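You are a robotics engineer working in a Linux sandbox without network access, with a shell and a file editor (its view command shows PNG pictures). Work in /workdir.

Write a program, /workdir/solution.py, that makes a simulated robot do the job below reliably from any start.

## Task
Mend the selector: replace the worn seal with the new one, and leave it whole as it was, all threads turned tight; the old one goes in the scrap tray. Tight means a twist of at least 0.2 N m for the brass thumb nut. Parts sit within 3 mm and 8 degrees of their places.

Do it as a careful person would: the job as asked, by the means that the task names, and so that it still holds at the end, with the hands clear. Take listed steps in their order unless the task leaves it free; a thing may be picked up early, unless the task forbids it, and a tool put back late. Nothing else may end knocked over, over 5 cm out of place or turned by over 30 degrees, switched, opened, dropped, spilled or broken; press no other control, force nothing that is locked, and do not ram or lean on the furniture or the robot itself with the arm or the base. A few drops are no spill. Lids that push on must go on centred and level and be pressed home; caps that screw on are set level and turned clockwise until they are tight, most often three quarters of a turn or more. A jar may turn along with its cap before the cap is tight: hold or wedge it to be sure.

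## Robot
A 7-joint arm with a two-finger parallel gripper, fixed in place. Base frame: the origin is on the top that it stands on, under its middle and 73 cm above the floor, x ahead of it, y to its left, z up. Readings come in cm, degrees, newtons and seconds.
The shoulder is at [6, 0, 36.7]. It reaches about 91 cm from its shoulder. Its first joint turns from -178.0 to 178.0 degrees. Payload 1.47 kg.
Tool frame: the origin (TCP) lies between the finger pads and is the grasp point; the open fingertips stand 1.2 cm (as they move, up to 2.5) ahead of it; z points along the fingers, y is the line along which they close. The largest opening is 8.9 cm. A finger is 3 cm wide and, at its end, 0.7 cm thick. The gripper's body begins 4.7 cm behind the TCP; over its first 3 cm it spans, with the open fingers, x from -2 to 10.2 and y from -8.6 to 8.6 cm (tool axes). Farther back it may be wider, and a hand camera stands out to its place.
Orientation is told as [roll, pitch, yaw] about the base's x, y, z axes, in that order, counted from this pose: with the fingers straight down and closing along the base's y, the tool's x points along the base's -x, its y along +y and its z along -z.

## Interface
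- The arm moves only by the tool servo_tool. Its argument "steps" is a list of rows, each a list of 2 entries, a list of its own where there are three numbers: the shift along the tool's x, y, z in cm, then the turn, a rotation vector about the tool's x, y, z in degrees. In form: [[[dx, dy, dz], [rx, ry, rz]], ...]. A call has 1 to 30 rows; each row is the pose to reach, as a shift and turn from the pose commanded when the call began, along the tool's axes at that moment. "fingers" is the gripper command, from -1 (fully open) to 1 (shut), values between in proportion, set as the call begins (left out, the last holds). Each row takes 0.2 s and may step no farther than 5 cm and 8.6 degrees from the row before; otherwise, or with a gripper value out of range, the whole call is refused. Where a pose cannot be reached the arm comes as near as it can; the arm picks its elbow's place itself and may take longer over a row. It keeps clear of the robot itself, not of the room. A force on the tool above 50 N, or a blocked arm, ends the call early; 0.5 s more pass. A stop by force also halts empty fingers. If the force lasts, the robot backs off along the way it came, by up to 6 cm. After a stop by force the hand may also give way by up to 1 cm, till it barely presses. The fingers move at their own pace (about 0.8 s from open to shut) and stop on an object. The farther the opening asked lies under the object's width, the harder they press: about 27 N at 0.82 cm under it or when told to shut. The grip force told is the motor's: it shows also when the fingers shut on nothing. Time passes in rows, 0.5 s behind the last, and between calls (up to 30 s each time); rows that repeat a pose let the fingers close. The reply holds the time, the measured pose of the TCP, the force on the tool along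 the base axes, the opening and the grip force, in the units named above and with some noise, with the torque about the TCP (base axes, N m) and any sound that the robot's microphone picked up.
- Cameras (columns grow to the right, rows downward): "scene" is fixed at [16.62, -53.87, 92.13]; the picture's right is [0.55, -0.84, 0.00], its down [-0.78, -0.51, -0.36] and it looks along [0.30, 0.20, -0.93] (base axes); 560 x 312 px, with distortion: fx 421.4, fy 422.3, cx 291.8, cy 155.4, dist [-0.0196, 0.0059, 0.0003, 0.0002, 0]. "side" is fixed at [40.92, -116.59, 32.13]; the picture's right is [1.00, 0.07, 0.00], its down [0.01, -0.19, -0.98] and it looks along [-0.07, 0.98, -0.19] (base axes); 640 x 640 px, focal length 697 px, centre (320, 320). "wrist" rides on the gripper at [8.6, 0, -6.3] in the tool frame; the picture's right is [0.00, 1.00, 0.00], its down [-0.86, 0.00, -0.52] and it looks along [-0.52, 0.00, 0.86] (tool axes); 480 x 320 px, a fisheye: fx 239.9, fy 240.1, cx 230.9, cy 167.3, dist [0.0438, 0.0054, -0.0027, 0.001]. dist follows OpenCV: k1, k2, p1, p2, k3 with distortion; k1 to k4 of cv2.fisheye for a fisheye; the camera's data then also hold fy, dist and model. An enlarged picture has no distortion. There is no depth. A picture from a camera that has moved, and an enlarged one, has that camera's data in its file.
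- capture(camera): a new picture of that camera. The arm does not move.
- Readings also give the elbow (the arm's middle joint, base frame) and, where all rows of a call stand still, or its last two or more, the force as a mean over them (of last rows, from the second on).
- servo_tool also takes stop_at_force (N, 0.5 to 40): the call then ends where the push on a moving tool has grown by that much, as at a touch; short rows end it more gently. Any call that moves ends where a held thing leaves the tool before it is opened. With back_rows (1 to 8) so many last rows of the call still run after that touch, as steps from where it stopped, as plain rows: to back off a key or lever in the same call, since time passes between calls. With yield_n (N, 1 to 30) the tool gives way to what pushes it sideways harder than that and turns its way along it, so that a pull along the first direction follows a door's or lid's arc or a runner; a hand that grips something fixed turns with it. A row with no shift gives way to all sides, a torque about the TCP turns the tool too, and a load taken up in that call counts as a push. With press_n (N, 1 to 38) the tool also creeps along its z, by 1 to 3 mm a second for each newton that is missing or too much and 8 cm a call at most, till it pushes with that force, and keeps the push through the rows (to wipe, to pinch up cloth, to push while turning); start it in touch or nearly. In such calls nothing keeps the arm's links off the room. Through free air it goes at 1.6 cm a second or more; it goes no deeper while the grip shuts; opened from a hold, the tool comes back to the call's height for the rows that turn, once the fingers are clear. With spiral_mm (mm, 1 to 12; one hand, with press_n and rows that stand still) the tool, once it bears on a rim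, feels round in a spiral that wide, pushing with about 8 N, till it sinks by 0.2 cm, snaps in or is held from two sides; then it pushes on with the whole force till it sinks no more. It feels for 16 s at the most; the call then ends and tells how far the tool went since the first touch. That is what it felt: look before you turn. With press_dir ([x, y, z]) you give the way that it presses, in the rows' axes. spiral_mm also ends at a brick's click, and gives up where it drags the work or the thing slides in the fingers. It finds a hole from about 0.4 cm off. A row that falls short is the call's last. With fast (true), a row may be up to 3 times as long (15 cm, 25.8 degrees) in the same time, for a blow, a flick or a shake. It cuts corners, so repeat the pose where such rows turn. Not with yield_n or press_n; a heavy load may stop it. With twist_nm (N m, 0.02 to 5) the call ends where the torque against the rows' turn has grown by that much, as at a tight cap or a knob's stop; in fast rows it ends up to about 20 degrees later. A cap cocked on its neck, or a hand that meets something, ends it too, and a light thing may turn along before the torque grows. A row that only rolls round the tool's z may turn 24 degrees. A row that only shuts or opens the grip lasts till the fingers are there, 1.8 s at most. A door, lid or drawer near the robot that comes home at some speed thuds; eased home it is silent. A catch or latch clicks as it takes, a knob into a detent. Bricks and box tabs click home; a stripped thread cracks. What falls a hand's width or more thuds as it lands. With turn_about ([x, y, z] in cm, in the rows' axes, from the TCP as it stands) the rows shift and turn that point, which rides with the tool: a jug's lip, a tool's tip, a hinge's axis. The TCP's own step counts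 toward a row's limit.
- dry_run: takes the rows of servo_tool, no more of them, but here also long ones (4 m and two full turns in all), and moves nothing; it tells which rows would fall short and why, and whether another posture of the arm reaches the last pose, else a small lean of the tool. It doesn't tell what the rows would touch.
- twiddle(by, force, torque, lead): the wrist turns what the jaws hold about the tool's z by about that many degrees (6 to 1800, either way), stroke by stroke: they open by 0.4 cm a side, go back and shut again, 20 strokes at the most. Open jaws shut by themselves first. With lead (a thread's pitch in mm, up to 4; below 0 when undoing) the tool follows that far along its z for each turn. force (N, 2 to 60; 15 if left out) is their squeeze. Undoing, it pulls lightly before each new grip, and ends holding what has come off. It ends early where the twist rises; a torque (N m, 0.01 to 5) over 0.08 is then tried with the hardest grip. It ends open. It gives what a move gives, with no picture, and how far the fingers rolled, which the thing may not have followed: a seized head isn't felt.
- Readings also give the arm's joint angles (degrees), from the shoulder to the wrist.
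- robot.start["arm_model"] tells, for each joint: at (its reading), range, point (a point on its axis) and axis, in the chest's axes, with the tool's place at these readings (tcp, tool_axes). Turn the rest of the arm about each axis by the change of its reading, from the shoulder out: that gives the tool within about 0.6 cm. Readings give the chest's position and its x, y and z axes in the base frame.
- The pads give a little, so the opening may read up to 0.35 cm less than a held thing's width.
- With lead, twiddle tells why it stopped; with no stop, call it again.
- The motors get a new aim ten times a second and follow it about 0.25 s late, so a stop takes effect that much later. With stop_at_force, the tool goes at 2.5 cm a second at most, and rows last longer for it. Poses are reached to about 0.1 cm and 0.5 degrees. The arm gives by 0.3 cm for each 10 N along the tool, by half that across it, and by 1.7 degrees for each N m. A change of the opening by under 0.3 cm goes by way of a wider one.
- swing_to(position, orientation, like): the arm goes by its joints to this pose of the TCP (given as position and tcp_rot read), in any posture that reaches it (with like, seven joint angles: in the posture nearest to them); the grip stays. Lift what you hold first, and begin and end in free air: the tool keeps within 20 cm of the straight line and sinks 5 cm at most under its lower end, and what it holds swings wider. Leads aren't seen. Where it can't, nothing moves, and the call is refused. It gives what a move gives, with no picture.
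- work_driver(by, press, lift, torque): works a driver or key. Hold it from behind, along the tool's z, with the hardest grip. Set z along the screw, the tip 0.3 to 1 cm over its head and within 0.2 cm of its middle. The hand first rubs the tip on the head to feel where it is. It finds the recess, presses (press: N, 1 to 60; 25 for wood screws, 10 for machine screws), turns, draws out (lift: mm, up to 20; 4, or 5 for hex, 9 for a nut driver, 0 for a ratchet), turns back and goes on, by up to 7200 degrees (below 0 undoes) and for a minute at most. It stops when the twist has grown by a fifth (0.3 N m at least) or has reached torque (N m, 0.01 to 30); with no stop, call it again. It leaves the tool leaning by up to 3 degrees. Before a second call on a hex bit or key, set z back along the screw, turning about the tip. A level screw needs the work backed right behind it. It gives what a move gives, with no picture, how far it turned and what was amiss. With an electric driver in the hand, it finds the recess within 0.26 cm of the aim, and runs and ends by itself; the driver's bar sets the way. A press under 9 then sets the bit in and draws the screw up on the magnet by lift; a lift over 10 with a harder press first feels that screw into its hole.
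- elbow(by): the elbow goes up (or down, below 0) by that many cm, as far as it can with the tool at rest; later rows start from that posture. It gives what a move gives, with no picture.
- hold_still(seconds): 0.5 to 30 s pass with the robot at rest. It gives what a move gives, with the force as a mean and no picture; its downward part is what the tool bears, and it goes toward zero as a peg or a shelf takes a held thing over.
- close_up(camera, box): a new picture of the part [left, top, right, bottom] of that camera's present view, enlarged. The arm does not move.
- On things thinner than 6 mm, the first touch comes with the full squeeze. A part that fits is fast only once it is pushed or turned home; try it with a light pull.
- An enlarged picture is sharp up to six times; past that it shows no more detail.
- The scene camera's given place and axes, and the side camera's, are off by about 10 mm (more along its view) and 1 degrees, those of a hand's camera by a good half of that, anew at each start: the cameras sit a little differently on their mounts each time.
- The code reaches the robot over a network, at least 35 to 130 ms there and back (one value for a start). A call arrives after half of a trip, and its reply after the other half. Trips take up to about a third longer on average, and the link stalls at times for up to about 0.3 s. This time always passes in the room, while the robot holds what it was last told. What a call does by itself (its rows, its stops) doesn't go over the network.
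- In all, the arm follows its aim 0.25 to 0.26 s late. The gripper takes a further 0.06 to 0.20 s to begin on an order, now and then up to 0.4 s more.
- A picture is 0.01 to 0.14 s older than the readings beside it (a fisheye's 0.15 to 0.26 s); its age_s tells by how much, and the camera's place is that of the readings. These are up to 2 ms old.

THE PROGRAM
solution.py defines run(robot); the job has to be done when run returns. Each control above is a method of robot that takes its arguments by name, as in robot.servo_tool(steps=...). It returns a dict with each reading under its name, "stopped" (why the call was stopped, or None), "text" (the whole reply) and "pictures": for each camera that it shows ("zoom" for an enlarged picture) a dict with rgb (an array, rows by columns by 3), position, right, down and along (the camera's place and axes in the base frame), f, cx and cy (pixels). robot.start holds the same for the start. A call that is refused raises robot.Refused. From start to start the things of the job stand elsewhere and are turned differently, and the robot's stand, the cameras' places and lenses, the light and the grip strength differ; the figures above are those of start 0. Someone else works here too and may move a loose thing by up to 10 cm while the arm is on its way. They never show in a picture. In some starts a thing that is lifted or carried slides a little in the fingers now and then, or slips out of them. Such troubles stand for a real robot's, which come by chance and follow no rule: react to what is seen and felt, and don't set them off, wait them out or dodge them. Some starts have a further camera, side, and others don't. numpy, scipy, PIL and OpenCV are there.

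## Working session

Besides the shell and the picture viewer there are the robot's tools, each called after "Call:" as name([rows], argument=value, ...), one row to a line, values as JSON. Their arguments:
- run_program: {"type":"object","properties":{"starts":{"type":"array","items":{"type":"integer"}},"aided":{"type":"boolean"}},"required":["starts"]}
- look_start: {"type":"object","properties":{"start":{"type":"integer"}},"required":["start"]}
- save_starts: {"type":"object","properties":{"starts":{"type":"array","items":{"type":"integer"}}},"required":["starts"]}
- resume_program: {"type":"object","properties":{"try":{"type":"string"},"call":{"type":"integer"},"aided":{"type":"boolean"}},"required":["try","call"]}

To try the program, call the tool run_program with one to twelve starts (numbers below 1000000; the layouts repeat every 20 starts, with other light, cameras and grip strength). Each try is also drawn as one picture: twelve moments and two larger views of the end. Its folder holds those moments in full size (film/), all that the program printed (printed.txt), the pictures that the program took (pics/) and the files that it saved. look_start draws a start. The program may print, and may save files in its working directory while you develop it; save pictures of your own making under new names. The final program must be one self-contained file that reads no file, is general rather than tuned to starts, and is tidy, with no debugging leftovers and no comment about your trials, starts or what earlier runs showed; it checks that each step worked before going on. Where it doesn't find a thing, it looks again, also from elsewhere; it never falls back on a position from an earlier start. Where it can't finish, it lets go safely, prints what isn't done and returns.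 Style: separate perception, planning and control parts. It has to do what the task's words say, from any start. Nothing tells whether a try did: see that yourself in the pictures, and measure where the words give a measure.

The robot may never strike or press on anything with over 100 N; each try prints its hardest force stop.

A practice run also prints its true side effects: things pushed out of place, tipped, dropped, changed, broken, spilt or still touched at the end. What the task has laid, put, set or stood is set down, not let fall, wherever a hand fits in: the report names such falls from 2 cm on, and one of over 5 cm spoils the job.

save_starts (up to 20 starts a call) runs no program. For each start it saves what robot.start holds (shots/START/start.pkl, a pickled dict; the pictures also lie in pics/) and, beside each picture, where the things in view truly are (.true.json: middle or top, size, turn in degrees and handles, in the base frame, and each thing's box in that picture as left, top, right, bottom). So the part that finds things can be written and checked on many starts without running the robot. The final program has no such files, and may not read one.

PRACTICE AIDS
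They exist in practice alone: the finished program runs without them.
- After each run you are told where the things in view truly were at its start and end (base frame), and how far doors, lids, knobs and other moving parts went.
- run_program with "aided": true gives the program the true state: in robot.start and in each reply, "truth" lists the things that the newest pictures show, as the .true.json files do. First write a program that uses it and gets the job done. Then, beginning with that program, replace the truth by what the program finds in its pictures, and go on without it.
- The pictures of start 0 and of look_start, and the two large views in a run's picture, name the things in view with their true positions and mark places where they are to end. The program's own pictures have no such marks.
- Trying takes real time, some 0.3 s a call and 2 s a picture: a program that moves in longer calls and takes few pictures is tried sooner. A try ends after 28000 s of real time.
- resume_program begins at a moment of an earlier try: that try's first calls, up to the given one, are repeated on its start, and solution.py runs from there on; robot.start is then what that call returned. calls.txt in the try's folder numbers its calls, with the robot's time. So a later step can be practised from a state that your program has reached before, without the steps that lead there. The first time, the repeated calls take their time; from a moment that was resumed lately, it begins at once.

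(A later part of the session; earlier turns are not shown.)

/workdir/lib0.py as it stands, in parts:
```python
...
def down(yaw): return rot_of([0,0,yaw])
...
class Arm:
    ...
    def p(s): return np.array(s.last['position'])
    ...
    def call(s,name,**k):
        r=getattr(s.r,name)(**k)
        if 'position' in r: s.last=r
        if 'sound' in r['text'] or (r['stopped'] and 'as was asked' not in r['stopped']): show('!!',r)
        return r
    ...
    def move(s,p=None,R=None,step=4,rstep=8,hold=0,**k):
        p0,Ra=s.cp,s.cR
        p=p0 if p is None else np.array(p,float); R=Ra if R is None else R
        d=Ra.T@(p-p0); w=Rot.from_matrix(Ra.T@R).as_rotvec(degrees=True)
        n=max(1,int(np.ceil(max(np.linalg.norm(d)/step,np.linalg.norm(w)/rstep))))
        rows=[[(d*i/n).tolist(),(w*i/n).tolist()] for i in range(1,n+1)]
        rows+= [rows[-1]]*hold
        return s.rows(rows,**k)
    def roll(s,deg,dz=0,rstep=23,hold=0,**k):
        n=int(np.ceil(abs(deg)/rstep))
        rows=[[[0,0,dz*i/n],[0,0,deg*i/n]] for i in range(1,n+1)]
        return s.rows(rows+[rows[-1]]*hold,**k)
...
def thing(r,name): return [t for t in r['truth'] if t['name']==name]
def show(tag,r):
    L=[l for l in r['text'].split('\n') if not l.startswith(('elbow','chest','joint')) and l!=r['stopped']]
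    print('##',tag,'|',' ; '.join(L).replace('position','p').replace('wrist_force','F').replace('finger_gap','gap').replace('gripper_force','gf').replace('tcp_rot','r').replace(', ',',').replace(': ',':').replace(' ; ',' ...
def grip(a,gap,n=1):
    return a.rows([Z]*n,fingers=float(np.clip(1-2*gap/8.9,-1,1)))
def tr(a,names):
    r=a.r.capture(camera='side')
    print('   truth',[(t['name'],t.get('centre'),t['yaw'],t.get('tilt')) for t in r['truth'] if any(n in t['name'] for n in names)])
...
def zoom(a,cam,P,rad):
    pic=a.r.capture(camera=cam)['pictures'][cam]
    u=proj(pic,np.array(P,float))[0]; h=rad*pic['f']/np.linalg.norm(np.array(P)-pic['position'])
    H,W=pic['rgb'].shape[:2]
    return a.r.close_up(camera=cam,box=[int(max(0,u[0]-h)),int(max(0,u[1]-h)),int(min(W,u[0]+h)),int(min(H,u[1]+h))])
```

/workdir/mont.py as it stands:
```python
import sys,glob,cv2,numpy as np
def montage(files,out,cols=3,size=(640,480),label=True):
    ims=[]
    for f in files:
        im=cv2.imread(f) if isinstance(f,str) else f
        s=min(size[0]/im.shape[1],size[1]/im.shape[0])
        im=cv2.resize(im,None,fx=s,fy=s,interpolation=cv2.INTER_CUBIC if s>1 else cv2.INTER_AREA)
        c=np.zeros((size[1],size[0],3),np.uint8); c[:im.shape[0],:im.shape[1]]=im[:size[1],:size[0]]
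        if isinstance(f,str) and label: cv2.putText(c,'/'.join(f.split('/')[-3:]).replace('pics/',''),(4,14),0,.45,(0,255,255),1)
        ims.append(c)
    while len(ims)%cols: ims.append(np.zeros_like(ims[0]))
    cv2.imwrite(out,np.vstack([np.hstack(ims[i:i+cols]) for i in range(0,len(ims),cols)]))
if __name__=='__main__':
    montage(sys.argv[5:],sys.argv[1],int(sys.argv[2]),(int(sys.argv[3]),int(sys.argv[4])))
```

View /workdir/v/a.png

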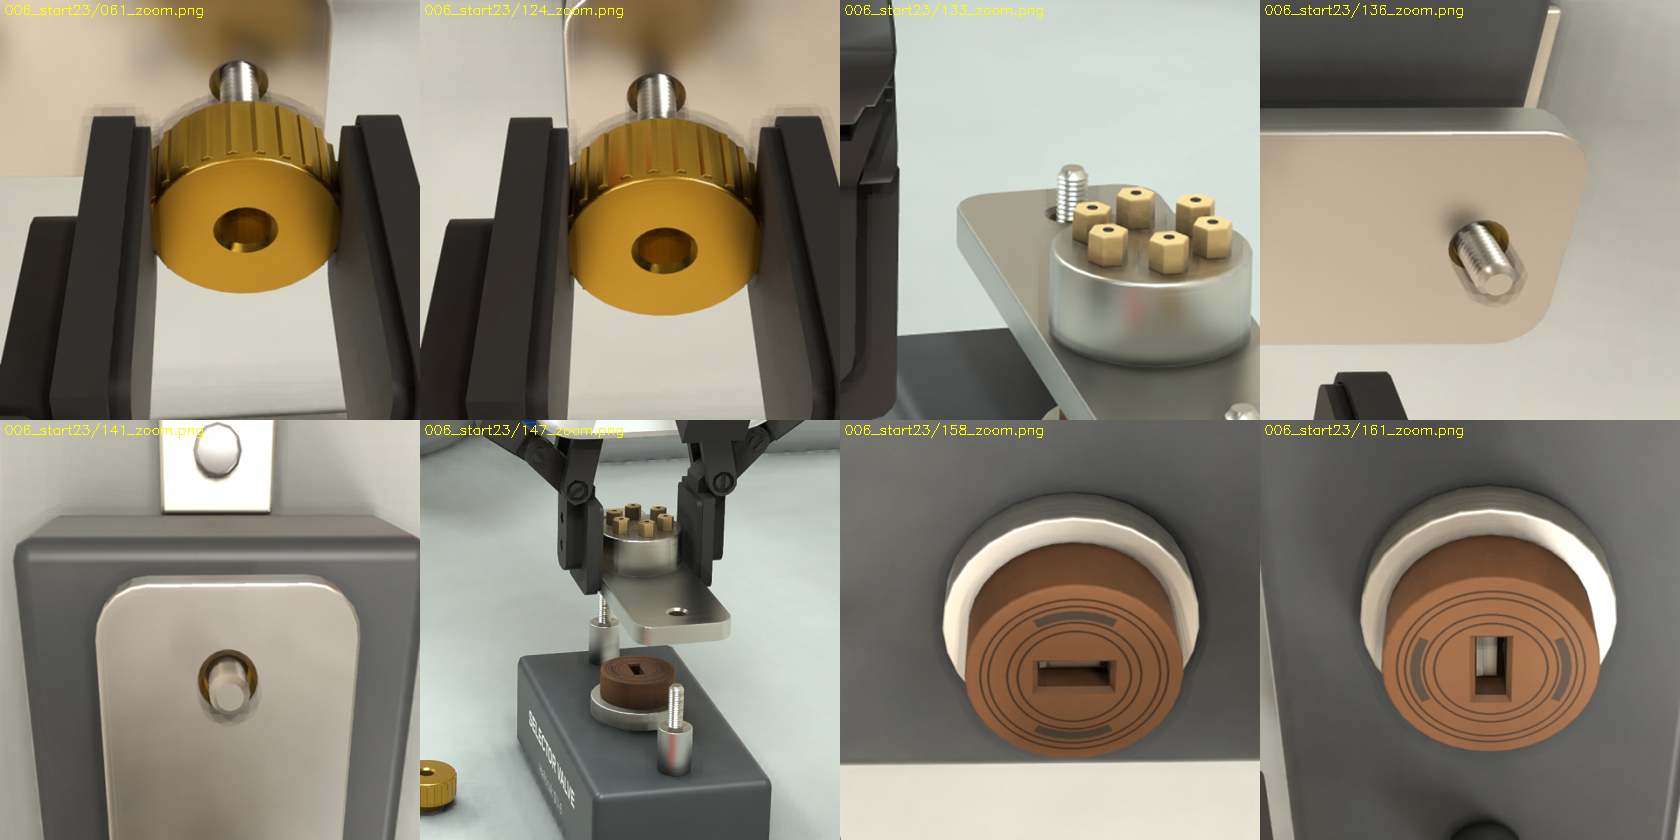

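```bash
cd /workdir; tail -4 runs/006_start23/calls.txt; cat lib0.py > solution.py; cat >> solution.py <<'E'
def run(robot):
    a=Arm(robot)
    c=np.array([48.44,-39.24,0]); ex=np.array([1,-1,0])/2**.5; ey=np.array([1,1,0])/2**.5
    V=lambda x,y,z: c+ex*x+ey*y+[0,0,z]
    a.move(V(0,0,13),down(135))
    a.move(V(12,0,13),down(135))
    for i in range(4):
        tr(a,['tray']); a.call('hold_still',seconds=.5)
    t=np.array(thing(a.r.capture(camera='scene'),'scrap tray')[0]['top']); print(t)
    u=t-[6,0,t[2]]; u/=np.linalg.norm(u); az=np.degrees(np.arctan2(u[1],u[0]))
    R=Rot.from_rotvec(np.cross(u,[0,0,1])*35,degrees=True).as_matrix()@down(az+180)
    t=t-u*1.5
    show('m',a.move(t+[0,0,6]-2*R[:,2],R)); 
    show('down',a.move(t+[0,0,.5]-2*R[:,2],R,step=.3,stop_at_force=3))
    grip(a,4.2); tr(a,['seal'])
    a.move(a.cp+[0,0,6]-u*3)
    a.r.capture(camera='wrist')
    grip(a,8.9)
    a.move(V(0,0,12),down(135))
    zoom(a,'wrist',V(0,0,5.5),3)
    a.move(V(0,0,12),down(45))
    zoom(a,'wrist',V(0,0,5.5),3)
    a.move(V(0,7,10),down(45))
    zoom(a,'wrist',V(0,0,5.5),3)
    a.move(V(0,0,14))
    s=np.array([32.5,-45.2,0])
    a.move(s+[0,0,14],down(61))
    zoom(a,'side',V(0,0,6),5)
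    a.move(s+[3,6,6],down(61))
    zoom(a,'wrist',s+[0,0,1.2],2.2)
    a.move(s+[0,0,6],down(61))
    zoom(a,'wrist',s+[0,0,1.2],2.2)
    grip(a,4.5); a.move(s+[0,0,2.75]); show('g',grip(a,0))
    zoom(a,'wrist',s+[0,0,1.2],2.5)
    a.move(s+[0,0,12],step=2); a.move(V(0,0,12),down(45),step=2)
    a.move(V(0,0,9.3)); 
    show('down',a.move(V(0,0,7.7),step=.1,stop_at_force=4)); tr(a,['new'])
    grip(a,4.5); a.move(V(0,0,13)); zoom(a,'wrist',V(0,0,6),3); tr(a,['new'])
    grip(a,5.5); a.move(V(-14,0,13)); zoom(a,'wrist',V(-14,0,2),9); a.move([38.6,-29.2,2.6]); show('g',grip(a,0)); zoom(a,'wrist',V(-14,0,2.5),4)
    a.move(V(-14,0,12),step=2);a.move(V(-14,0,12),down(135),step=2);a.move(V(0,0,12),down(135),step=2);a.move(V(0,0,11.3))
    zoom(a,'wrist',V(5.8,0,9),2.5)
    show('down',a.move(V(0,0,8.6),step=.1,stop_at_force=8)); tr(a,['stator'])
    grip(a,5.5); a.move(V(0,0,13)); tr(a,['stator'])
    for sx,n in ((-1,[40.9,-44.3]),(1,[49.0,-52.5])):
        a.move([*n,13],down(135)); grip(a,4); a.move([*n,2.95]); show('g',grip(a,0))
        a.move([*n,12],step=2); a.move(V(5.8*sx,0,12),step=2); a.roll(-150-a.j7)
        show('down',a.move(V(5.8*sx,0,10.5),step=.1,stop_at_force=3)); tr(a,['nut'])
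        for i in range(12):
            r=a.roll(290,hold=2,press_n=3,twist_nm=.1) if i==0 else a.roll(290,.08,hold=2,twist_nm=.1,rstep=23 if i<6 else 11); show('roll',r); tr(a,['nut'])
            if r['stopped']: break
            grip(a,3.5); a.roll(-290); grip(a,0)
        for i in range(8):
            r=a.roll(3,hold=3); show('t',r)
            if abs(r['moment'][2])>(.3 if sx<0 else 1): break
        tr(a,['nut'])
        grip(a,4); a.move(a.cp+[0,0,3]); a.roll(-a.j7)
E
```

```text
136 223.1 s servo_tool
137 223.2 s capture
138 225.2 s servo_tool
139 226.1 s servo_tool
```

Call:
resume_program(try="006_start23", call=136, aided=true)

```text
start 23: the program ran to its end; ended at 490 s after 187 calls; force stops 0; side effects: none; picture: runs/007_start23/film.png
truly, at the start (base frame, cm): new seal middle [32.5, -45.2, 0.6], turned 151.0 degrees; stator head middle [48.4, -39.2, 8.0], turned -45.0 degrees; brass thumb nut middle [44.3, -35.1, 8.1], turned -45.0 degrees; brass thumb nut middle [52.5, -43.3, 8.1], turned -45.0 degrees; scrap tray top [55.3, -59.5, 0.4], turned -78.0 degrees
truly, at the end (base frame, cm): stator head middle [48.4, -39.3, 8.0], turned -45.0 degrees; brass thumb nut middle [44.3, -35.1, 8.0], turned -58.0 degrees; brass thumb nut middle [52.5, -43.3, 8.1], turned -90.0 degrees; worn seal middle [54.7, -59.4, 1.0], turned -50.0 degrees; scrap tray top [55.6, -60.3, 0.4], turned -76.0 degrees; scrap tray middle [55.6, -60.3, 1.4], turned -76.0 degrees; leaflet middle [68.4, -16.3, 13.3], turned -41.0 degrees
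 thumb nut', [44.3, -35.1, 8.0], -58.0, 0), ('brass thumb nut', [52.5, -43.3, 8.3], 49.0, 0)]
## roll | time:452.1 p:[52.62,-43.33,10.84] r:[0.2,-0.2,11.3] F:[-0.1,2.7,0.5] mean force:[-0.73,3.55,0.41] moment:[-0.03,-0.03,-0.03] gap:2.52 gf:27.8 |  j7 123.3
   truth [('brass thumb nut', [44.3, -35.1, 8.0], -58.0, 0), ('brass thumb nut', [52.5, -43.3, 8.3], 118.0, 0)]
## roll | time:461.4 p:[52.6,-43.32,10.64] r:[0.1,-0.4,11.3] F:[0.4,3.7,-0.8] mean force:[0.4,3.76,-0.04] moment:[0.02,-0.02,0.01] gap:2.54 gf:28.1 |  j7 123.2
   truth [('brass thumb nut', [44.3, -35.1, 8.0], -58.0, 0), ('brass thumb nut', [52.5, -43.3, 8.2], -173.0, 0)]
## !! | time:473.4 p:[52.61,-43.26,10.62] r:[0.1,-0.2,47.5] F:[0.0,1.1,-0.1] moment:[0.02,-0.07,-0.06] gap:2.5 gf:28.4 | stopped in row 25: the torque grew by the amount asked;  j7 91.3
## roll | time:473.4 p:[52.61,-43.26,10.62] r:[0.1,-0.2,47.5] F:[0.0,1.1,-0.1] moment:[0.02,-0.07,-0.06] gap:2.5 gf:28.4 | stopped in row 25: the torque grew by the amount asked;  j7 91.3
   truth [('brass thumb nut', [44.3, -35.1, 8.0], -58.0, 0), ('brass thumb nut', [52.5, -43.3, 8.1], -67.0, 0)]
## t | time:475.0 p:[52.61,-43.26,10.62] r:[0.1,-0.2,44.9] F:[0.5,-0.3,0.5] mean force:[-0.05,0.05,0.12] moment:[0.0,0.03,0.05] gap:2.5 gf:28.1 |  j7 93.6
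## t | time:476.4 p:[52.61,-43.26,10.62] r:[0.1,-0.2,41.9] F:[0.2,-0.2,0.1] mean force:[0.26,-0.29,-0.04] moment:[0.01,-0.02,0.1] gap:2.5 gf:27.6 |  j7 96.2
## t | time:477.9 p:[52.61,-43.27,10.61] r:[0.1,-0.2,38.8] F:[1.2,-0.7,0.6] mean force:[-0.36,-0.31,0.26] moment:[-0.01,-0.02,0.07] gap:2.5 gf:28.0 |  j7 98.9
## t | time:479.3 p:[52.62,-43.27,10.61] r:[0.1,-0.2,35.8] F:[-0.5,-0.2,0.3] mean force:[0.19,0.04,-0.05] moment:[0.02,0.03,0.04] gap:2.5 gf:28.3 |  j7 101.6
## t | time:480.7 p:[52.62,-43.28,10.61] r:[0.1,-0.2,32.9] F:[0.8,0.0,-0.4] mean force:[0.05,-0.4,0.05] moment:[-0.01,0.02,0.09] gap:2.5 gf:27.8 |  j7 104.1
## t | time:482.8 p:[52.62,-43.28,10.61] r:[0.1,-0.2,29.8] F:[0.5,-1.8,-0.3] mean force:[0.76,-1.06,0.1] moment:[0.01,-0.01,0.07] gap:2.5 gf:28.0 |  j7 106.8
## t | time:484.2 p:[52.62,-43.28,10.61] r:[0.1,-0.3,26.8] F:[3.4,-3.1,0.9] mean force:[3.37,-3.61,-0.19] moment:[0.02,0.02,0.11] gap:2.5 gf:28.3 |  j7 109.3
## t | time:485.6 p:[52.62,-43.29,10.61] r:[0.1,-0.3,24.0] F:[0.0,-0.3,-0.2] mean force:[0.66,-0.7,0.21] moment:[0.02,-0.02,0.1] gap:2.5 gf:27.9 |  j7 111.8
   truth [('brass thumb nut', [44.3, -35.1, 8.0], -58.0, 0), ('brass thumb nut', [52.5, -43.3, 8.1], -90.0, 0)]
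```

```bash
cd /workdir; d=$(ls -d runs/007*); cat $d/printed.txt | sed 's/brass thumb //g; s/ F:[^ ]*//; s/time:[^ ]*//' | cut -c1-190 | head -52; python3 mont.py v/a.png 4 420 420 $d/pics/*zoom.png; tail -1 $d/calls.txt
```

```text
   truth [('scrap tray', None, -77.0, None), ('scrap tray', [55.9, -60.1, 1.4], -77.0, 0)]
   truth [('scrap tray', None, -77.0, None), ('scrap tray', [55.9, -60.1, 1.4], -77.0, 0)]
   truth [('scrap tray', None, -77.0, None), ('scrap tray', [55.9, -60.1, 1.4], -77.0, 0)]
   truth [('scrap tray', None, -77.0, None), ('scrap tray', [55.9, -60.1, 1.4], -77.0, 0)]
[ 55.9 -60.1   0.4]
## m |  p:[54.21,-58.13,8.04] r:[0.0,35.1,129.5] moment:[0.0,0.01,-0.01] gap:3.22 gf:27.9 |  j7 43.8
## down |  p:[54.16,-58.15,3.76] r:[0.1,35.1,129.5] moment:[0.02,0.0,-0.02] gap:3.22 gf:27.8 | stopped in row 17: force;  j7 45.5
   truth [('new seal', [32.5, -45.2, 0.6], 151.0, 0), ('worn seal', [54.7, -59.4, 1.0], -50.0, 0)]
## g |  p:[32.64,-45.33,2.64] r:[-0.3,0.1,60.9] mean force:[-0.18,0.01,0.37] moment:[-0.01,0.02,0.01] gap:3.18 gf:27.6 |  j7 81.2
## down |  p:[48.4,-39.27,7.94] r:[0.0,-0.1,45.4] moment:[0.0,0.01,-0.04] gap:3.18 gf:27.9 | stopped in row 16: force;  j7 108.2
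   truth [('new seal', [48.4, -39.2, 5.9], 135.0, 1)]
   truth [('new seal', [48.4, -39.2, 5.9], 135.0, 0)]
## g |  p:[38.66,-29.07,2.46] r:[-0.1,-0.1,45.3] mean force:[0.38,0.17,0.86] moment:[-0.28,0.1,0.01] gap:4.01 gf:27.4 |  j7 118.0
## down |  p:[48.42,-39.21,8.96] r:[0.2,0.0,134.5] moment:[-0.01,-0.01,0.01] gap:4.01 gf:27.4 | stopped in row 28: force;  j7 26.6
   truth [('stator head', [48.5, -39.3, 8.0], -46.0, 0)]
   truth [('stator head', [48.5, -39.3, 8.0], -45.0, 0)]
## g |  p:[41.0,-44.43,3.02] r:[0.1,0.0,135.2] mean force:[-0.14,0.1,0.31] moment:[0.01,0.01,0.01] gap:2.54 gf:27.7 |  j7 19.6
## down |  p:[44.31,-35.09,11.19] r:[0.0,-0.1,-48.9] moment:[0.04,-0.01,-0.01] gap:2.54 gf:28.1 | stopped in row 11: force;  j7 -134.5
   truth [('nut', [44.5, -35.2, 9.0], 140.0, 0), ('nut', [49.0, -52.5, 0.8], -37.0, 0)]
## roll |  p:[44.15,-35.18,10.83] r:[-0.2,-0.1,20.8] mean force:[-2.97,0.28,2.44] moment:[-0.02,-0.04,-0.04] gap:2.54 gf:28.2 |  j7 121.5
   truth [('nut', [44.3, -35.1, 8.6], -150.0, 0), ('nut', [49.0, -52.5, 0.8], -37.0, 0)]
## roll |  p:[44.34,-35.15,10.76] r:[-0.1,0.0,21.4] mean force:[0.07,0.56,-0.12] moment:[-0.03,0.02,0.02] gap:2.48 gf:28.1 |  j7 121.2
   truth [('nut', [44.3, -35.1, 8.5], -80.0, 0), ('nut', [49.0, -52.5, 0.8], -37.0, 0)]
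## roll |  p:[44.32,-35.15,10.68] r:[-0.1,0.0,21.4] mean force:[-0.53,-0.08,-0.04] moment:[-0.04,-0.05,0.06] gap:2.52 gf:28.1 |  j7 121.3
   truth [('nut', [44.3, -35.1, 8.4], -10.0, 0), ('nut', [49.0, -52.5, 0.8], -37.0, 0)]
## roll |  p:[44.36,-35.12,10.62] r:[-0.2,-0.3,21.1] mean force:[2.32,0.84,0.2] moment:[-0.01,0.05,0.02] gap:2.51 gf:27.4 |  j7 121.5
   truth [('nut', [44.3, -35.1, 8.4], 60.0, 0), ('nut', [49.0, -52.5, 0.8], -37.0, 0)]
## roll |  p:[44.24,-35.18,10.51] r:[-0.2,-0.3,21.0] mean force:[0.04,1.22,2.76] moment:[0.0,-0.07,0.0] gap:2.56 gf:27.8 |  j7 121.6
   truth [('nut', [44.3, -35.1, 8.3], 129.0, 0), ('nut', [49.0, -52.5, 0.8], -37.0, 0)]
## roll |  p:[44.36,-35.14,10.4] r:[0.0,-0.2,21.0] mean force:[0.89,2.73,1.05] moment:[-0.05,0.0,0.02] gap:2.51 gf:27.8 |  j7 121.5
   truth [('nut', [44.3, -35.1, 8.2], -162.0, 0), ('nut', [49.0, -52.5, 0.8], -37.0, 0)]
## roll |  p:[44.36,-35.13,10.31] r:[-0.1,-0.2,21.1] mean force:[2.78,1.94,0.12] moment:[-0.02,-0.03,0.01] gap:2.48 gf:28.2 |  j7 121.1
   truth [('nut', [44.3, -35.1, 8.1], -91.0, 0), ('nut', [49.0, -52.5, 0.8], -37.0, 0)]
## roll |  p:[44.34,-35.14,10.28] r:[0.0,-0.1,21.2] mean force:[0.45,0.17,0.31] moment:[-0.03,-0.03,-0.04] gap:2.51 gf:28.0 |  j7 121.2
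   truth [('nut', [44.3, -35.1, 8.0], -22.0, 0), ('nut', [49.0, -52.5, 0.8], -37.0, 0)]
## !! |  p:[44.32,-35.12,10.28] r:[0.2,-0.2,-72.4] moment:[-0.03,0.03,0.08] gap:2.48 gf:27.9 | stopped in row 4: the torque grew by the amount asked;  j7 -114.5
## roll |  p:[44.32,-35.12,10.28] r:[0.2,-0.2,-72.4] moment:[-0.03,0.03,0.08] gap:2.48 gf:27.9 | stopped in row 4: the torque grew by the amount asked;  j7 -114.5
   truth [('nut', [44.3, -35.1, 8.0], -40.0, 0), ('nut', [49.0, -52.5, 0.8], -37.0, 0)]
## t |  p:[44.32,-35.12,10.27] r:[0.2,-0.2,-75.4] mean force:[0.32,-0.5,0.51] moment:[-0.07,0.04,0.06] gap:2.48 gf:27.9 |  j7 -111.7
## t |  p:[44.32,-35.12,10.27] r:[0.2,-0.3,-78.4] mean force:[0.13,-0.09,0.37] moment:[-0.05,0.07,0.09] gap:2.48 gf:27.7 |  j7 -108.9
## t |  p:[44.32,-35.12,10.27] r:[0.2,-0.3,-81.3] mean force:[0.3,0.12,0.14] moment:[0.05,0.01,0.08] gap:2.48 gf:28.1 |  j7 -106.3
## t |  p:[44.33,-35.14,10.27] r:[0.2,-0.1,-84.4] mean force:[-0.85,1.79,-0.2] moment:[0.02,0.0,0.03] gap:2.48 gf:27.7 |  j7 -103.6
## t |  p:[44.33,-35.15,10.27] r:[0.1,-0.1,-87.3] mean force:[-0.49,0.18,0.25] moment:[-0.04,0.03,0.08] gap:2.48 gf:27.9 |  j7 -101.0
## t |  p:[44.33,-35.16,10.27] r:[0.0,-0.1,-90.0] mean force:[0.25,-0.15,0.51] moment:[0.0,0.0,0.11] gap:2.52 gf:27.8 |  j7 -98.5
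## t |  p:[44.33,-35.16,10.26] r:[0.2,0.1,-93.2] mean force:[-0.53,-0.53,0.66] moment:[-0.03,-0.03,0.12] gap:2.52 gf:27.6 |  j7 -95.8
## t |  p:[44.33,-35.17,10.26] r:[0.1,0.1,-96.2] mean force:[-0.06,-0.22,0.2] moment:[-0.01,0.06,0.12] gap:2.52 gf:27.7 |  j7 -93.1
   truth [('nut', [44.3, -35.1, 8.0], -58.0, 0), ('nut', [49.0, -52.5, 0.8], -37.0, 0)]
## g |  p:[48.73,-52.71,2.99] r:[-0.1,0.0,135.1] mean force:[0.09,0.09,-0.21] moment:[0.0,0.01,-0.04] gap:2.51 gf:28.5 |  j7 6.2
## down |  p:[52.56,-43.38,11.32] r:[-0.1,0.0,-58.6] moment:[-0.01,-0.03,-0.01] gap:2.51 gf:28.1 | stopped in row 8: force;  j7 -137.7
   truth [('nut', [44.3, -35.1, 8.0], -58.0, 0), ('nut', [52.5, -43.3, 8.7], 130.0, 0)]
## roll |  p:[52.61,-43.36,11.22] r:[0.2,0.0,11.4] mean force:[-1.39,3.85,2.2] moment:[0.03,0.0,0.03] gap:2.48 gf:28.0 |  j7 123.1
   truth [('nut', [44.3, -35.1, 8.0], -58.0, 0), ('nut', [52.5, -43.3, 8.6], -159.0, 0)]
323 490.1 s servo_tool
```

View /workdir/v/a.png

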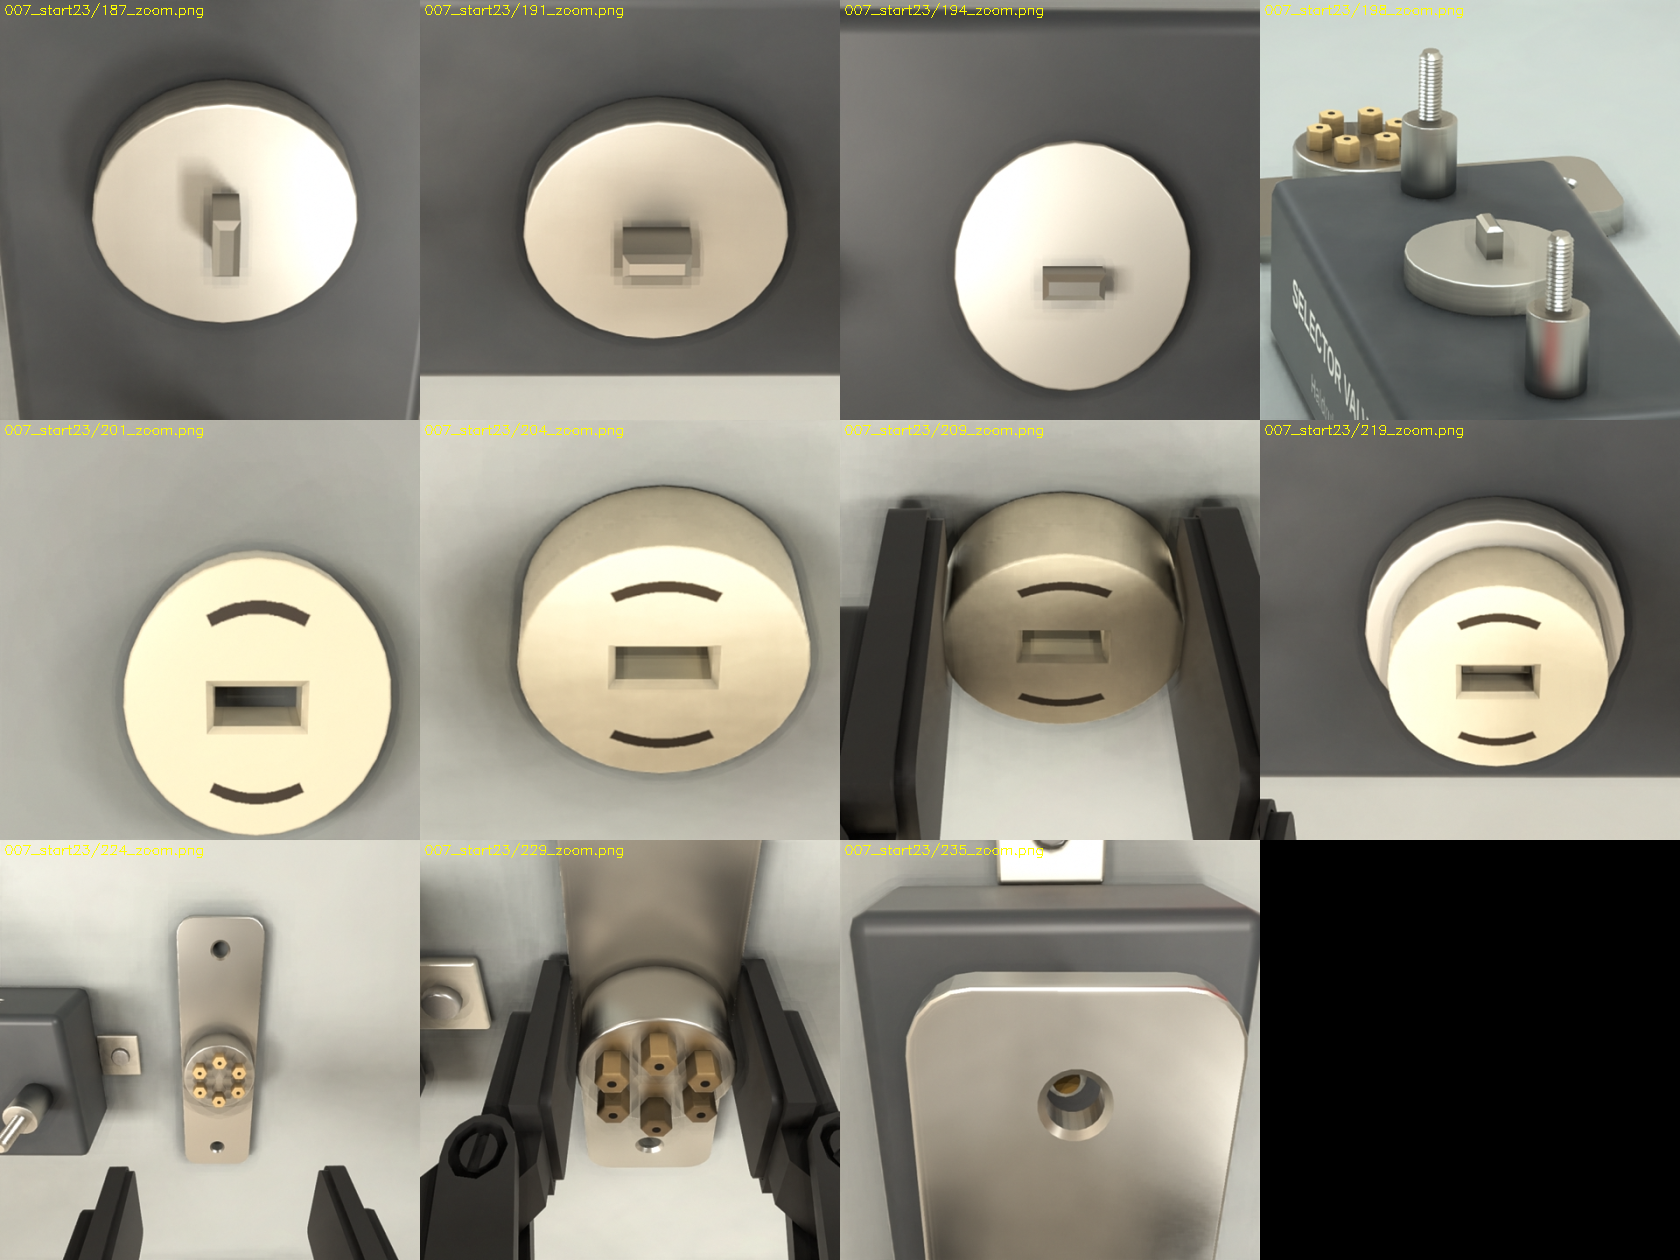

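```bash
cd /workdir; cat lib0.py > solution.py; cat >> solution.py <<'E'
def run(robot):
    a=Arm(robot)
    grip(a,3.5); a.roll(-150-a.j7)
    print('bias',np.mean([a.call('hold_still',seconds=.5)['moment'] for i in range(10)],0),np.std([a.call('hold_still',seconds=.5)['moment'] for i in range(10)],0),np.std([a.call('hold_still',seconds=3)['moment'] for i in range(8)],0))
    grip(a,0)
    for i in range(24):
        r=a.roll(12,hold=3)
        m=[a.call('hold_still',seconds=.5)['moment'][2] for i in range(3)]
        t=[t for t in a.r.capture(camera='wrist')['truth'] if 'nut' in t['name']]
        print(i,r['moment'][2],m,r['tcp_rot'][2],[(x['yaw'],x['centre'][2]) for x in t],r['mean force'])
E
```

```text
(no output)
```

Call:
resume_program(try="007_start23", call=320, aided=true)

```text
start 23: the program ran to its end; ended at 657 s after 151 calls; force stops 0; side effects: valve nut1 is still touched; picture: runs/008_start23/film.png
truly, at the start (base frame, cm): new seal middle [32.5, -45.2, 0.6], turned 151.0 degrees; stator head middle [48.4, -39.2, 8.0], turned -45.0 degrees; brass thumb nut middle [44.3, -35.1, 8.1], turned -45.0 degrees; brass thumb nut middle [52.5, -43.3, 8.1], turned -45.0 degrees; scrap tray top [55.3, -59.5, 0.4], turned -78.0 degrees
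truly, at the end (base frame, cm): stator head middle [48.4, -39.3, 8.0], turned -45.0 degrees; brass thumb nut middle [44.3, -35.1, 8.0], turned -58.0 degrees; brass thumb nut middle [52.5, -43.3, 8.1], turned -170.0 degrees; worn seal middle [54.7, -59.4, 1.0], turned -50.0 degrees; scrap tray top [55.6, -60.3, 0.4], turned -76.0 degrees; scrap tray middle [55.6, -60.3, 1.4], turned -76.0 degrees; leaflet middle [68.4, -16.3, 13.3], turned -41.0 degrees
bias [-0.001  0.005 -0.004] [0.018 0.021 0.02 ] [0.02  0.015 0.018]
0 0.08 [0.06, 0.02, -0.02] -86.7 [(-58.0, 8.0), (-101.0, 8.1)] [-2.57, -0.94, 0.53]
1 0.1 [0.07, 0.07, 0.05] -98.4 [(-58.0, 8.0), (-109.0, 8.1)] [-3.24, -1.04, 0.67]
2 0.1 [0.05, 0.05, 0.04] -110.6 [(-58.0, 8.0), (-119.0, 8.1)] [-1.45, -0.1, 1.97]
3 0.12 [0.04, 0.08, 0.11] -122.5 [(-58.0, 8.0), (-131.0, 8.1)] [0.69, -0.36, 0.84]
4 0.22 [0.1, 0.1, 0.11] -134.5 [(-58.0, 8.0), (-142.0, 8.1)] [0.62, -0.22, -0.15]
5 0.12 [0.11, 0.1, 0.09] -146.3 [(-58.0, 8.0), (-152.0, 8.1)] [0.05, -0.39, 0.33]
6 0.12 [0.07, 0.09, 0.1] -158.3 [(-58.0, 8.0), (-153.0, 8.1)] [2.07, -2.19, 0.12]
7 0.22 [0.15, 0.11, 0.06] -170.3 [(-58.0, 8.0), (-156.0, 8.1)] [0.52, -2.33, 0.3]
8 0.14 [0.14, 0.04, 0.09] 177.5 [(-58.0, 8.0), (-157.0, 8.1)] [1.55, -2.11, -0.18]
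9 0.1 [0.07, 0.07, 0.02] 165.5 [(-58.0, 8.0), (-158.0, 8.1)] [0.72, -2.74, 0.17]
10 0.14 [0.12, 0.1, 0.11] 153.4 [(-58.0, 8.0), (-161.0, 8.1)] [0.55, -2.93, -0.37]
11 0.22 [0.1, 0.04, 0.09] 141.6 [(-58.0, 8.0), (-162.0, 8.1)] [0.34, -3.17, 0.18]
12 0.11 [0.11, 0.11, 0.09] 129.6 [(-58.0, 8.0), (-163.0, 8.1)] [-1.93, -1.72, 0.71]
13 0.15 [0.15, 0.04, 0.07] 117.4 [(-58.0, 8.0), (-163.0, 8.1)] [-2.05, -1.04, 1.04]
14 0.13 [0.07, 0.05, 0.02] 105.4 [(-58.0, 8.0), (-165.0, 8.1)] [-0.78, -0.44, 0.28]
15 0.12 [0.11, 0.13, 0.06] 93.5 [(-58.0, 8.0), (-166.0, 8.1)] [1.83, -1.67, -0.21]
16 0.14 [0.09, 0.1, 0.11] 81.5 [(-58.0, 8.0), (-166.0, 8.1)] [-0.16, 0.12, 0.23]
17 0.13 [0.07, 0.09, 0.1] 69.6 [(-58.0, 8.0), (-166.0, 8.1)] [-2.05, -0.48, 0.31]
18 0.18 [0.11, 0.04, 0.1] 57.7 [(-58.0, 8.0), (-167.0, 8.1)] [1.2, -0.04, -0.02]
19 0.19 [0.12, 0.11, 0.12] 45.4 [(-58.0, 8.0), (-168.0, 8.1)] [-1.71, 0.42, 0.3]
20 0.14 [0.12, 0.13, 0.07] 33.6 [(-58.0, 8.0), (-168.0, 8.1)] [-0.07, 1.78, 0.11]
21 0.15 [0.12, 0.09, 0.1] 21.6 [(-58.0, 8.0), (-168.0, 8.1)] [-1.84, 0.1, 0.14]
22 0.17 [0.15, 0.09, 0.08] 9.5 [(-58.0, 8.0), (-169.0, 8.1)] [1.85, -2.29, 0.06]
23 0.17 [0.12, 0.11, 0.07] -2.4 [(-58.0, 8.0), (-170.0, 8.1)] [0.68, -2.51, 0.13]
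```

```bash
cd /workdir; cat lib0.py > solution.py; cat >> solution.py <<'E'
def run(robot):
    a=Arm(robot)
    grip(a,3.5); a.roll(-60-a.j7); a.move([52.54,-43.34,10.15])
    def t(): print([(x['yaw'],x['centre'][2]) for x in a.r.capture(camera='wrist')['truth'] if 'nut' in x['name']])
    for tq in (.15,.2,.25,.25,.3,.35,.45,.6,.9,1.5):
        r=a.call('twiddle',by=180,force=30,torque=tq,lead=1.0); show('tw %s'%tq,r); t()
    print(r.keys())
E
```

```text
(no output)
```

Call:
resume_program(try="007_start23", call=320, aided=true)

```text
start 23: the program ran to its end; ended at 649 s after 23 calls; force stops 0; side effects: none; picture: runs/009_start23/film.png
truly, at the start (base frame, cm): new seal middle [32.5, -45.2, 0.6], turned 151.0 degrees; stator head middle [48.4, -39.2, 8.0], turned -45.0 degrees; brass thumb nut middle [44.3, -35.1, 8.1], turned -45.0 degrees; brass thumb nut middle [52.5, -43.3, 8.1], turned -45.0 degrees; scrap tray top [55.3, -59.5, 0.4], turned -78.0 degrees
truly, at the end (base frame, cm): stator head middle [48.4, -39.3, 8.0], turned -45.0 degrees; brass thumb nut middle [44.3, -35.1, 8.0], turned -57.0 degrees; brass thumb nut middle [52.5, -43.3, 8.1], turned -176.0 degrees; worn seal middle [54.7, -59.4, 1.0], turned -50.0 degrees; scrap tray top [55.6, -60.3, 0.4], turned -76.0 degrees; scrap tray middle [55.6, -60.3, 1.4], turned -76.0 degrees; leaflet middle [68.4, -16.3, 13.3], turned -41.0 degrees
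[-0.01,0.0,-0.03] gap:3.81 gf:0.0 fingers rolled:2.0 strokes:2 stopped:the twist at the wrist rose to the torque asked for | the twist at the wrist rose to the torque asked for j7 11.8
## tw 0.25 | time:543.0 p:[52.56,-43.37,10.15] r:[-0.1,0.3,134.3] F:[0.2,-0.1,-0.2] mean force:[0.06,0.06,-0.04] moment:[-0.01,0.0,-0.03] gap:3.81 gf:0.0 fingers rolled:2.0 strokes:2 stopped:the twist at the wrist rose to the torque asked for | the twist at the wrist rose to the torque asked for j7 11.8
[(-57.0, 8.0), (-143.0, 8.1)]
## !! | time:556.5 p:[52.54,-43.37,10.12] r:[-0.1,0.3,103.4] F:[0.5,0.2,0.6] mean force:[-0.15,-0.04,0.11] moment:[-0.02,0.02,0.01] gap:3.81 gf:0.1 fingers rolled:22.0 strokes:2 stopped:the twist at the wrist rose to the torque asked for | the twist at the wrist rose to the torque asked for j7 38.9
## tw 0.3 | time:556.5 p:[52.54,-43.37,10.12] r:[-0.1,0.3,103.4] F:[0.5,0.2,0.6] mean force:[-0.15,-0.04,0.11] moment:[-0.02,0.02,0.01] gap:3.81 gf:0.1 fingers rolled:22.0 strokes:2 stopped:the twist at the wrist rose to the torque asked for | the twist at the wrist rose to the torque asked for j7 38.9
[(-57.0, 8.0), (-155.0, 8.1)]
## tw 0.35 | time:576.3 p:[52.52,-43.33,10.01] r:[0.0,0.4,103.4] F:[-0.2,0.2,0.8] mean force:[-0.24,-0.04,-0.31] moment:[0.02,0.02,0.0] gap:3.78 gf:0.0 fingers rolled:180.0 strokes:3 |  j7 33.0
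[(-57.0, 8.0), (-169.0, 8.1)]
## tw 0.45 | time:595.2 p:[52.61,-43.33,9.91] r:[-0.1,0.6,104.1] F:[0.4,0.3,0.1] mean force:[0.16,0.07,0.09] moment:[0.01,0.04,0.0] gap:3.78 gf:0.0 fingers rolled:180.0 strokes:3 |  j7 30.3
[(-57.0, 8.0), (-172.0, 8.1)]
## tw 0.6 | time:613.5 p:[52.53,-43.35,9.89] r:[0.0,0.8,103.9] F:[-0.3,0.5,-0.4] mean force:[-0.3,-0.16,-0.04] moment:[0.01,0.04,-0.04] gap:3.78 gf:0.0 fingers rolled:180.0 strokes:3 |  j7 29.0
[(-57.0, 8.0), (-173.0, 8.1)]
## tw 0.9 | time:631.3 p:[52.53,-43.34,9.87] r:[0.0,0.6,104.0] F:[-0.3,0.1,0.3] mean force:[-0.15,-0.09,0.0] moment:[-0.01,0.01,0.02] gap:3.78 gf:0.1 fingers rolled:180.0 strokes:3 |  j7 27.7
[(-57.0, 8.0), (-175.0, 8.1)]
## tw 1.5 | time:648.9 p:[52.5,-43.26,9.86] r:[0.1,0.5,104.5] F:[0.5,-0.1,0.7] mean force:[0.1,0.14,0.15] moment:[0.01,0.03,0.03] gap:3.8 gf:0.1 fingers rolled:180.0 strokes:3 |  j7 26.5
[(-57.0, 8.0), (-176.0, 8.1)]
dict_keys(['stopped', 'text', 'time', 'position', 'tcp_rot', 'wrist_force', 'mean force', 'moment', 'finger_gap', 'gripper_force', 'joint angles', 'elbow', 'chest position', 'chest axes', 'fingers rolled', 'strokes', 'truth', 'pictures'])
```

```bash
cd /workdir; d=$(ls -d runs/009*); cat $d/printed.txt | grep -v '!!'| sed 's/brass thumb //g; s/ F:[^ ]*//' | cut -c1-390 | head -10
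```

```text
## tw 0.15 | time:504.6 p:[52.53,-43.33,10.21] r:[0.0,0.2,-170.4] mean force:[0.08,0.1,-0.05] moment:[0.03,-0.03,-0.01] gap:3.84 gf:0.0 fingers rolled:2.0 strokes:2 stopped:the twist at the wrist rose to the torque asked for | the twist at the wrist rose to the torque asked for j7 -36.8
[(-58.0, 8.0), (-100.0, 8.1)]
## tw 0.2 | time:517.8 p:[52.56,-43.33,10.2] r:[-0.1,0.3,164.1] mean force:[-0.17,0.21,0.03] moment:[-0.01,-0.02,-0.03] gap:3.81 gf:0.1 fingers rolled:17.0 strokes:2 stopped:the twist at the wrist rose to the torque asked for | the twist at the wrist rose to the torque asked for j7 -14.3
[(-58.0, 8.0), (-116.0, 8.1)]
## tw 0.25 | time:530.7 p:[52.56,-43.34,10.17] r:[-0.1,0.3,142.7] mean force:[0.25,0.07,0.15] moment:[-0.01,-0.01,-0.06] gap:3.81 gf:0.0 fingers rolled:17.0 strokes:2 stopped:the twist at the wrist rose to the torque asked for | the twist at the wrist rose to the torque asked for j7 4.6
[(-58.0, 8.0), (-136.0, 8.1)]
## tw 0.25 | time:543.0 p:[52.56,-43.37,10.15] r:[-0.1,0.3,134.3] mean force:[0.06,0.06,-0.04] moment:[-0.01,0.0,-0.03] gap:3.81 gf:0.0 fingers rolled:2.0 strokes:2 stopped:the twist at the wrist rose to the torque asked for | the twist at the wrist rose to the torque asked for j7 11.8
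[(-57.0, 8.0), (-143.0, 8.1)]
## tw 0.3 | time:556.5 p:[52.54,-43.37,10.12] r:[-0.1,0.3,103.4] mean force:[-0.15,-0.04,0.11] moment:[-0.02,0.02,0.01] gap:3.81 gf:0.1 fingers rolled:22.0 strokes:2 stopped:the twist at the wrist rose to the torque asked for | the twist at the wrist rose to the torque asked for j7 38.9
[(-57.0, 8.0), (-155.0, 8.1)]
```

```bash
cd /workdir
cat > /tmp/a.py <<'E'
import pickle,json,numpy as np,glob,cv2
for s in range(20):
    T={}
    for f in glob.glob(f'shots/{s}/pics/*.true.json'):
        for x in json.load(open(f))['things']: T[x['name']]=x
    v=T['stator head']; a=np.radians(v['yaw']); M=np.array([[np.cos(a),np.sin(a)],[-np.sin(a),np.cos(a)]])
    g=lambda n:(np.round(M@(np.array(T[n].get('centre',T[n].get('top'))[:2])-v['centre'][:2]),0).tolist(),T[n]['yaw']-v['yaw']) if n in T else None
    print(s,'shoulder',np.round(M@(np.array([6,0])-v['centre'][:2])),'seal',g('new seal')[0],'tray',g('scrap tray'),'leaf',g('leaflet'))
# hand silhouettes on a metric grid
out=[]
for s,ax in ((3,1),(2,1),(9,0),(6,0)):
    d=pickle.load(open(f'shots/{s}/start.pkl','rb')); p=d['pictures']['side']
    u,z=np.meshgrid(np.arange(-15,15,1/14),np.arange(28,-4,-1/14))
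    P=np.zeros(u.shape+(3,))+d['position']; P[...,ax]+=u; P[...,2]+=z
    q=P-p['position']; w=q@p['along']
    im=cv2.remap(p['rgb'][...,::-1].copy(),(p['f']*(q@p['right'])/w+p['cx']).astype('f4'),(p['f']*(q@p['down'])/w+p['cy']).astype('f4'),cv2.INTER_CUBIC)
    for k in range(0,420,70): im[:,k]=(0,255,0)
    for k in range(42,448,70): im[k]=(0,255,0)
    out.append(im)
cv2.imwrite('v/a.png',np.hstack(out))
E
python3 /tmp/a.py
```

```text
0 shoulder [-53.  -2.] seal [-20.0, -4.0] tray ([16.0, -4.0], 38.0) leaf None
1 shoulder [-61.  -6.] seal [-26.0, 1.0] tray ([20.0, 2.0], -17.0) leaf ([-10.0, 26.0], -6.0)
2 shoulder [-48.  -2.] seal [-12.0, 10.0] tray ([15.0, 8.0], -3.0) leaf None
3 shoulder [-58.  -2.] seal [-7.0, -15.0] tray ([19.0, -9.0], -33.0) leaf None
4 shoulder [-53.  -2.] seal [-3.0, 7.0] tray ([16.0, -1.0], 92.0) leaf ([-10.0, 25.0], 9.0)
5 shoulder [-58.  -7.] seal [-14.0, 1.0] tray ([23.0, -3.0], 4.0) leaf None
6 shoulder [-43.  -7.] seal [-14.0, -9.0] tray ([20.0, 4.0], -10.0) leaf ([-1.0, 23.0], -3.0)
7 shoulder [-58.  -7.] seal [-23.0, -12.0] tray ([24.0, -6.0], -17.0) leaf ([5.0, 24.0], 11.0)
8 shoulder [-42.  -5.] seal [0.0, -7.0] tray ([19.0, -9.0], 3.0) leaf None
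9 shoulder [-48.  -2.] seal [7.0, -16.0] tray ([24.0, 4.0], -2.0) leaf ([6.0, 26.0], 16.0)
10 shoulder [-48.  -7.] seal [2.0, -7.0] tray ([21.0, 11.0], -4.0) leaf None
11 shoulder [-58. -16.] seal [4.0, -13.0] tray ([20.0, -1.0], -79.0) leaf ([-0.0, 26.0], 7.0)
12 shoulder [-38.  -2.] seal [-12.0, -13.0] tray ([17.0, -2.0], 120.0) leaf ([2.0, 33.0], -10.0)
13 shoulder [-48.  -7.] seal [6.0, -9.0] tray ([16.0, -3.0], 85.0) leaf None
14 shoulder [-48.  -7.] seal [-11.0, -5.0] tray ([16.0, -3.0], 76.0) leaf None
15 shoulder [-58.  -7.] seal [-3.0, 15.0] tray ([17.0, 5.0], -96.0) leaf ([-1.0, 32.0], 1.0)
16 shoulder [-48.  -7.] seal [2.0, -6.0] tray ([21.0, -3.0], 35.0) leaf ([-3.0, 24.0], -4.0)
17 shoulder [-53.  -2.] seal [-19.0, 6.0] tray ([18.0, 1.0], -6.0) leaf ([5.0, 29.0], 18.0)
18 shoulder [-48.  -2.] seal [-10.0, 7.0] tray ([7.0, 9.0], 179.0) leaf ([10.0, 26.0], 2.0)
19 shoulder [-53.  -7.] seal [-16.0, -4.0] tray ([1.0, 10.0], -96.0) leaf ([4.0, 32.0], 14.0)
```

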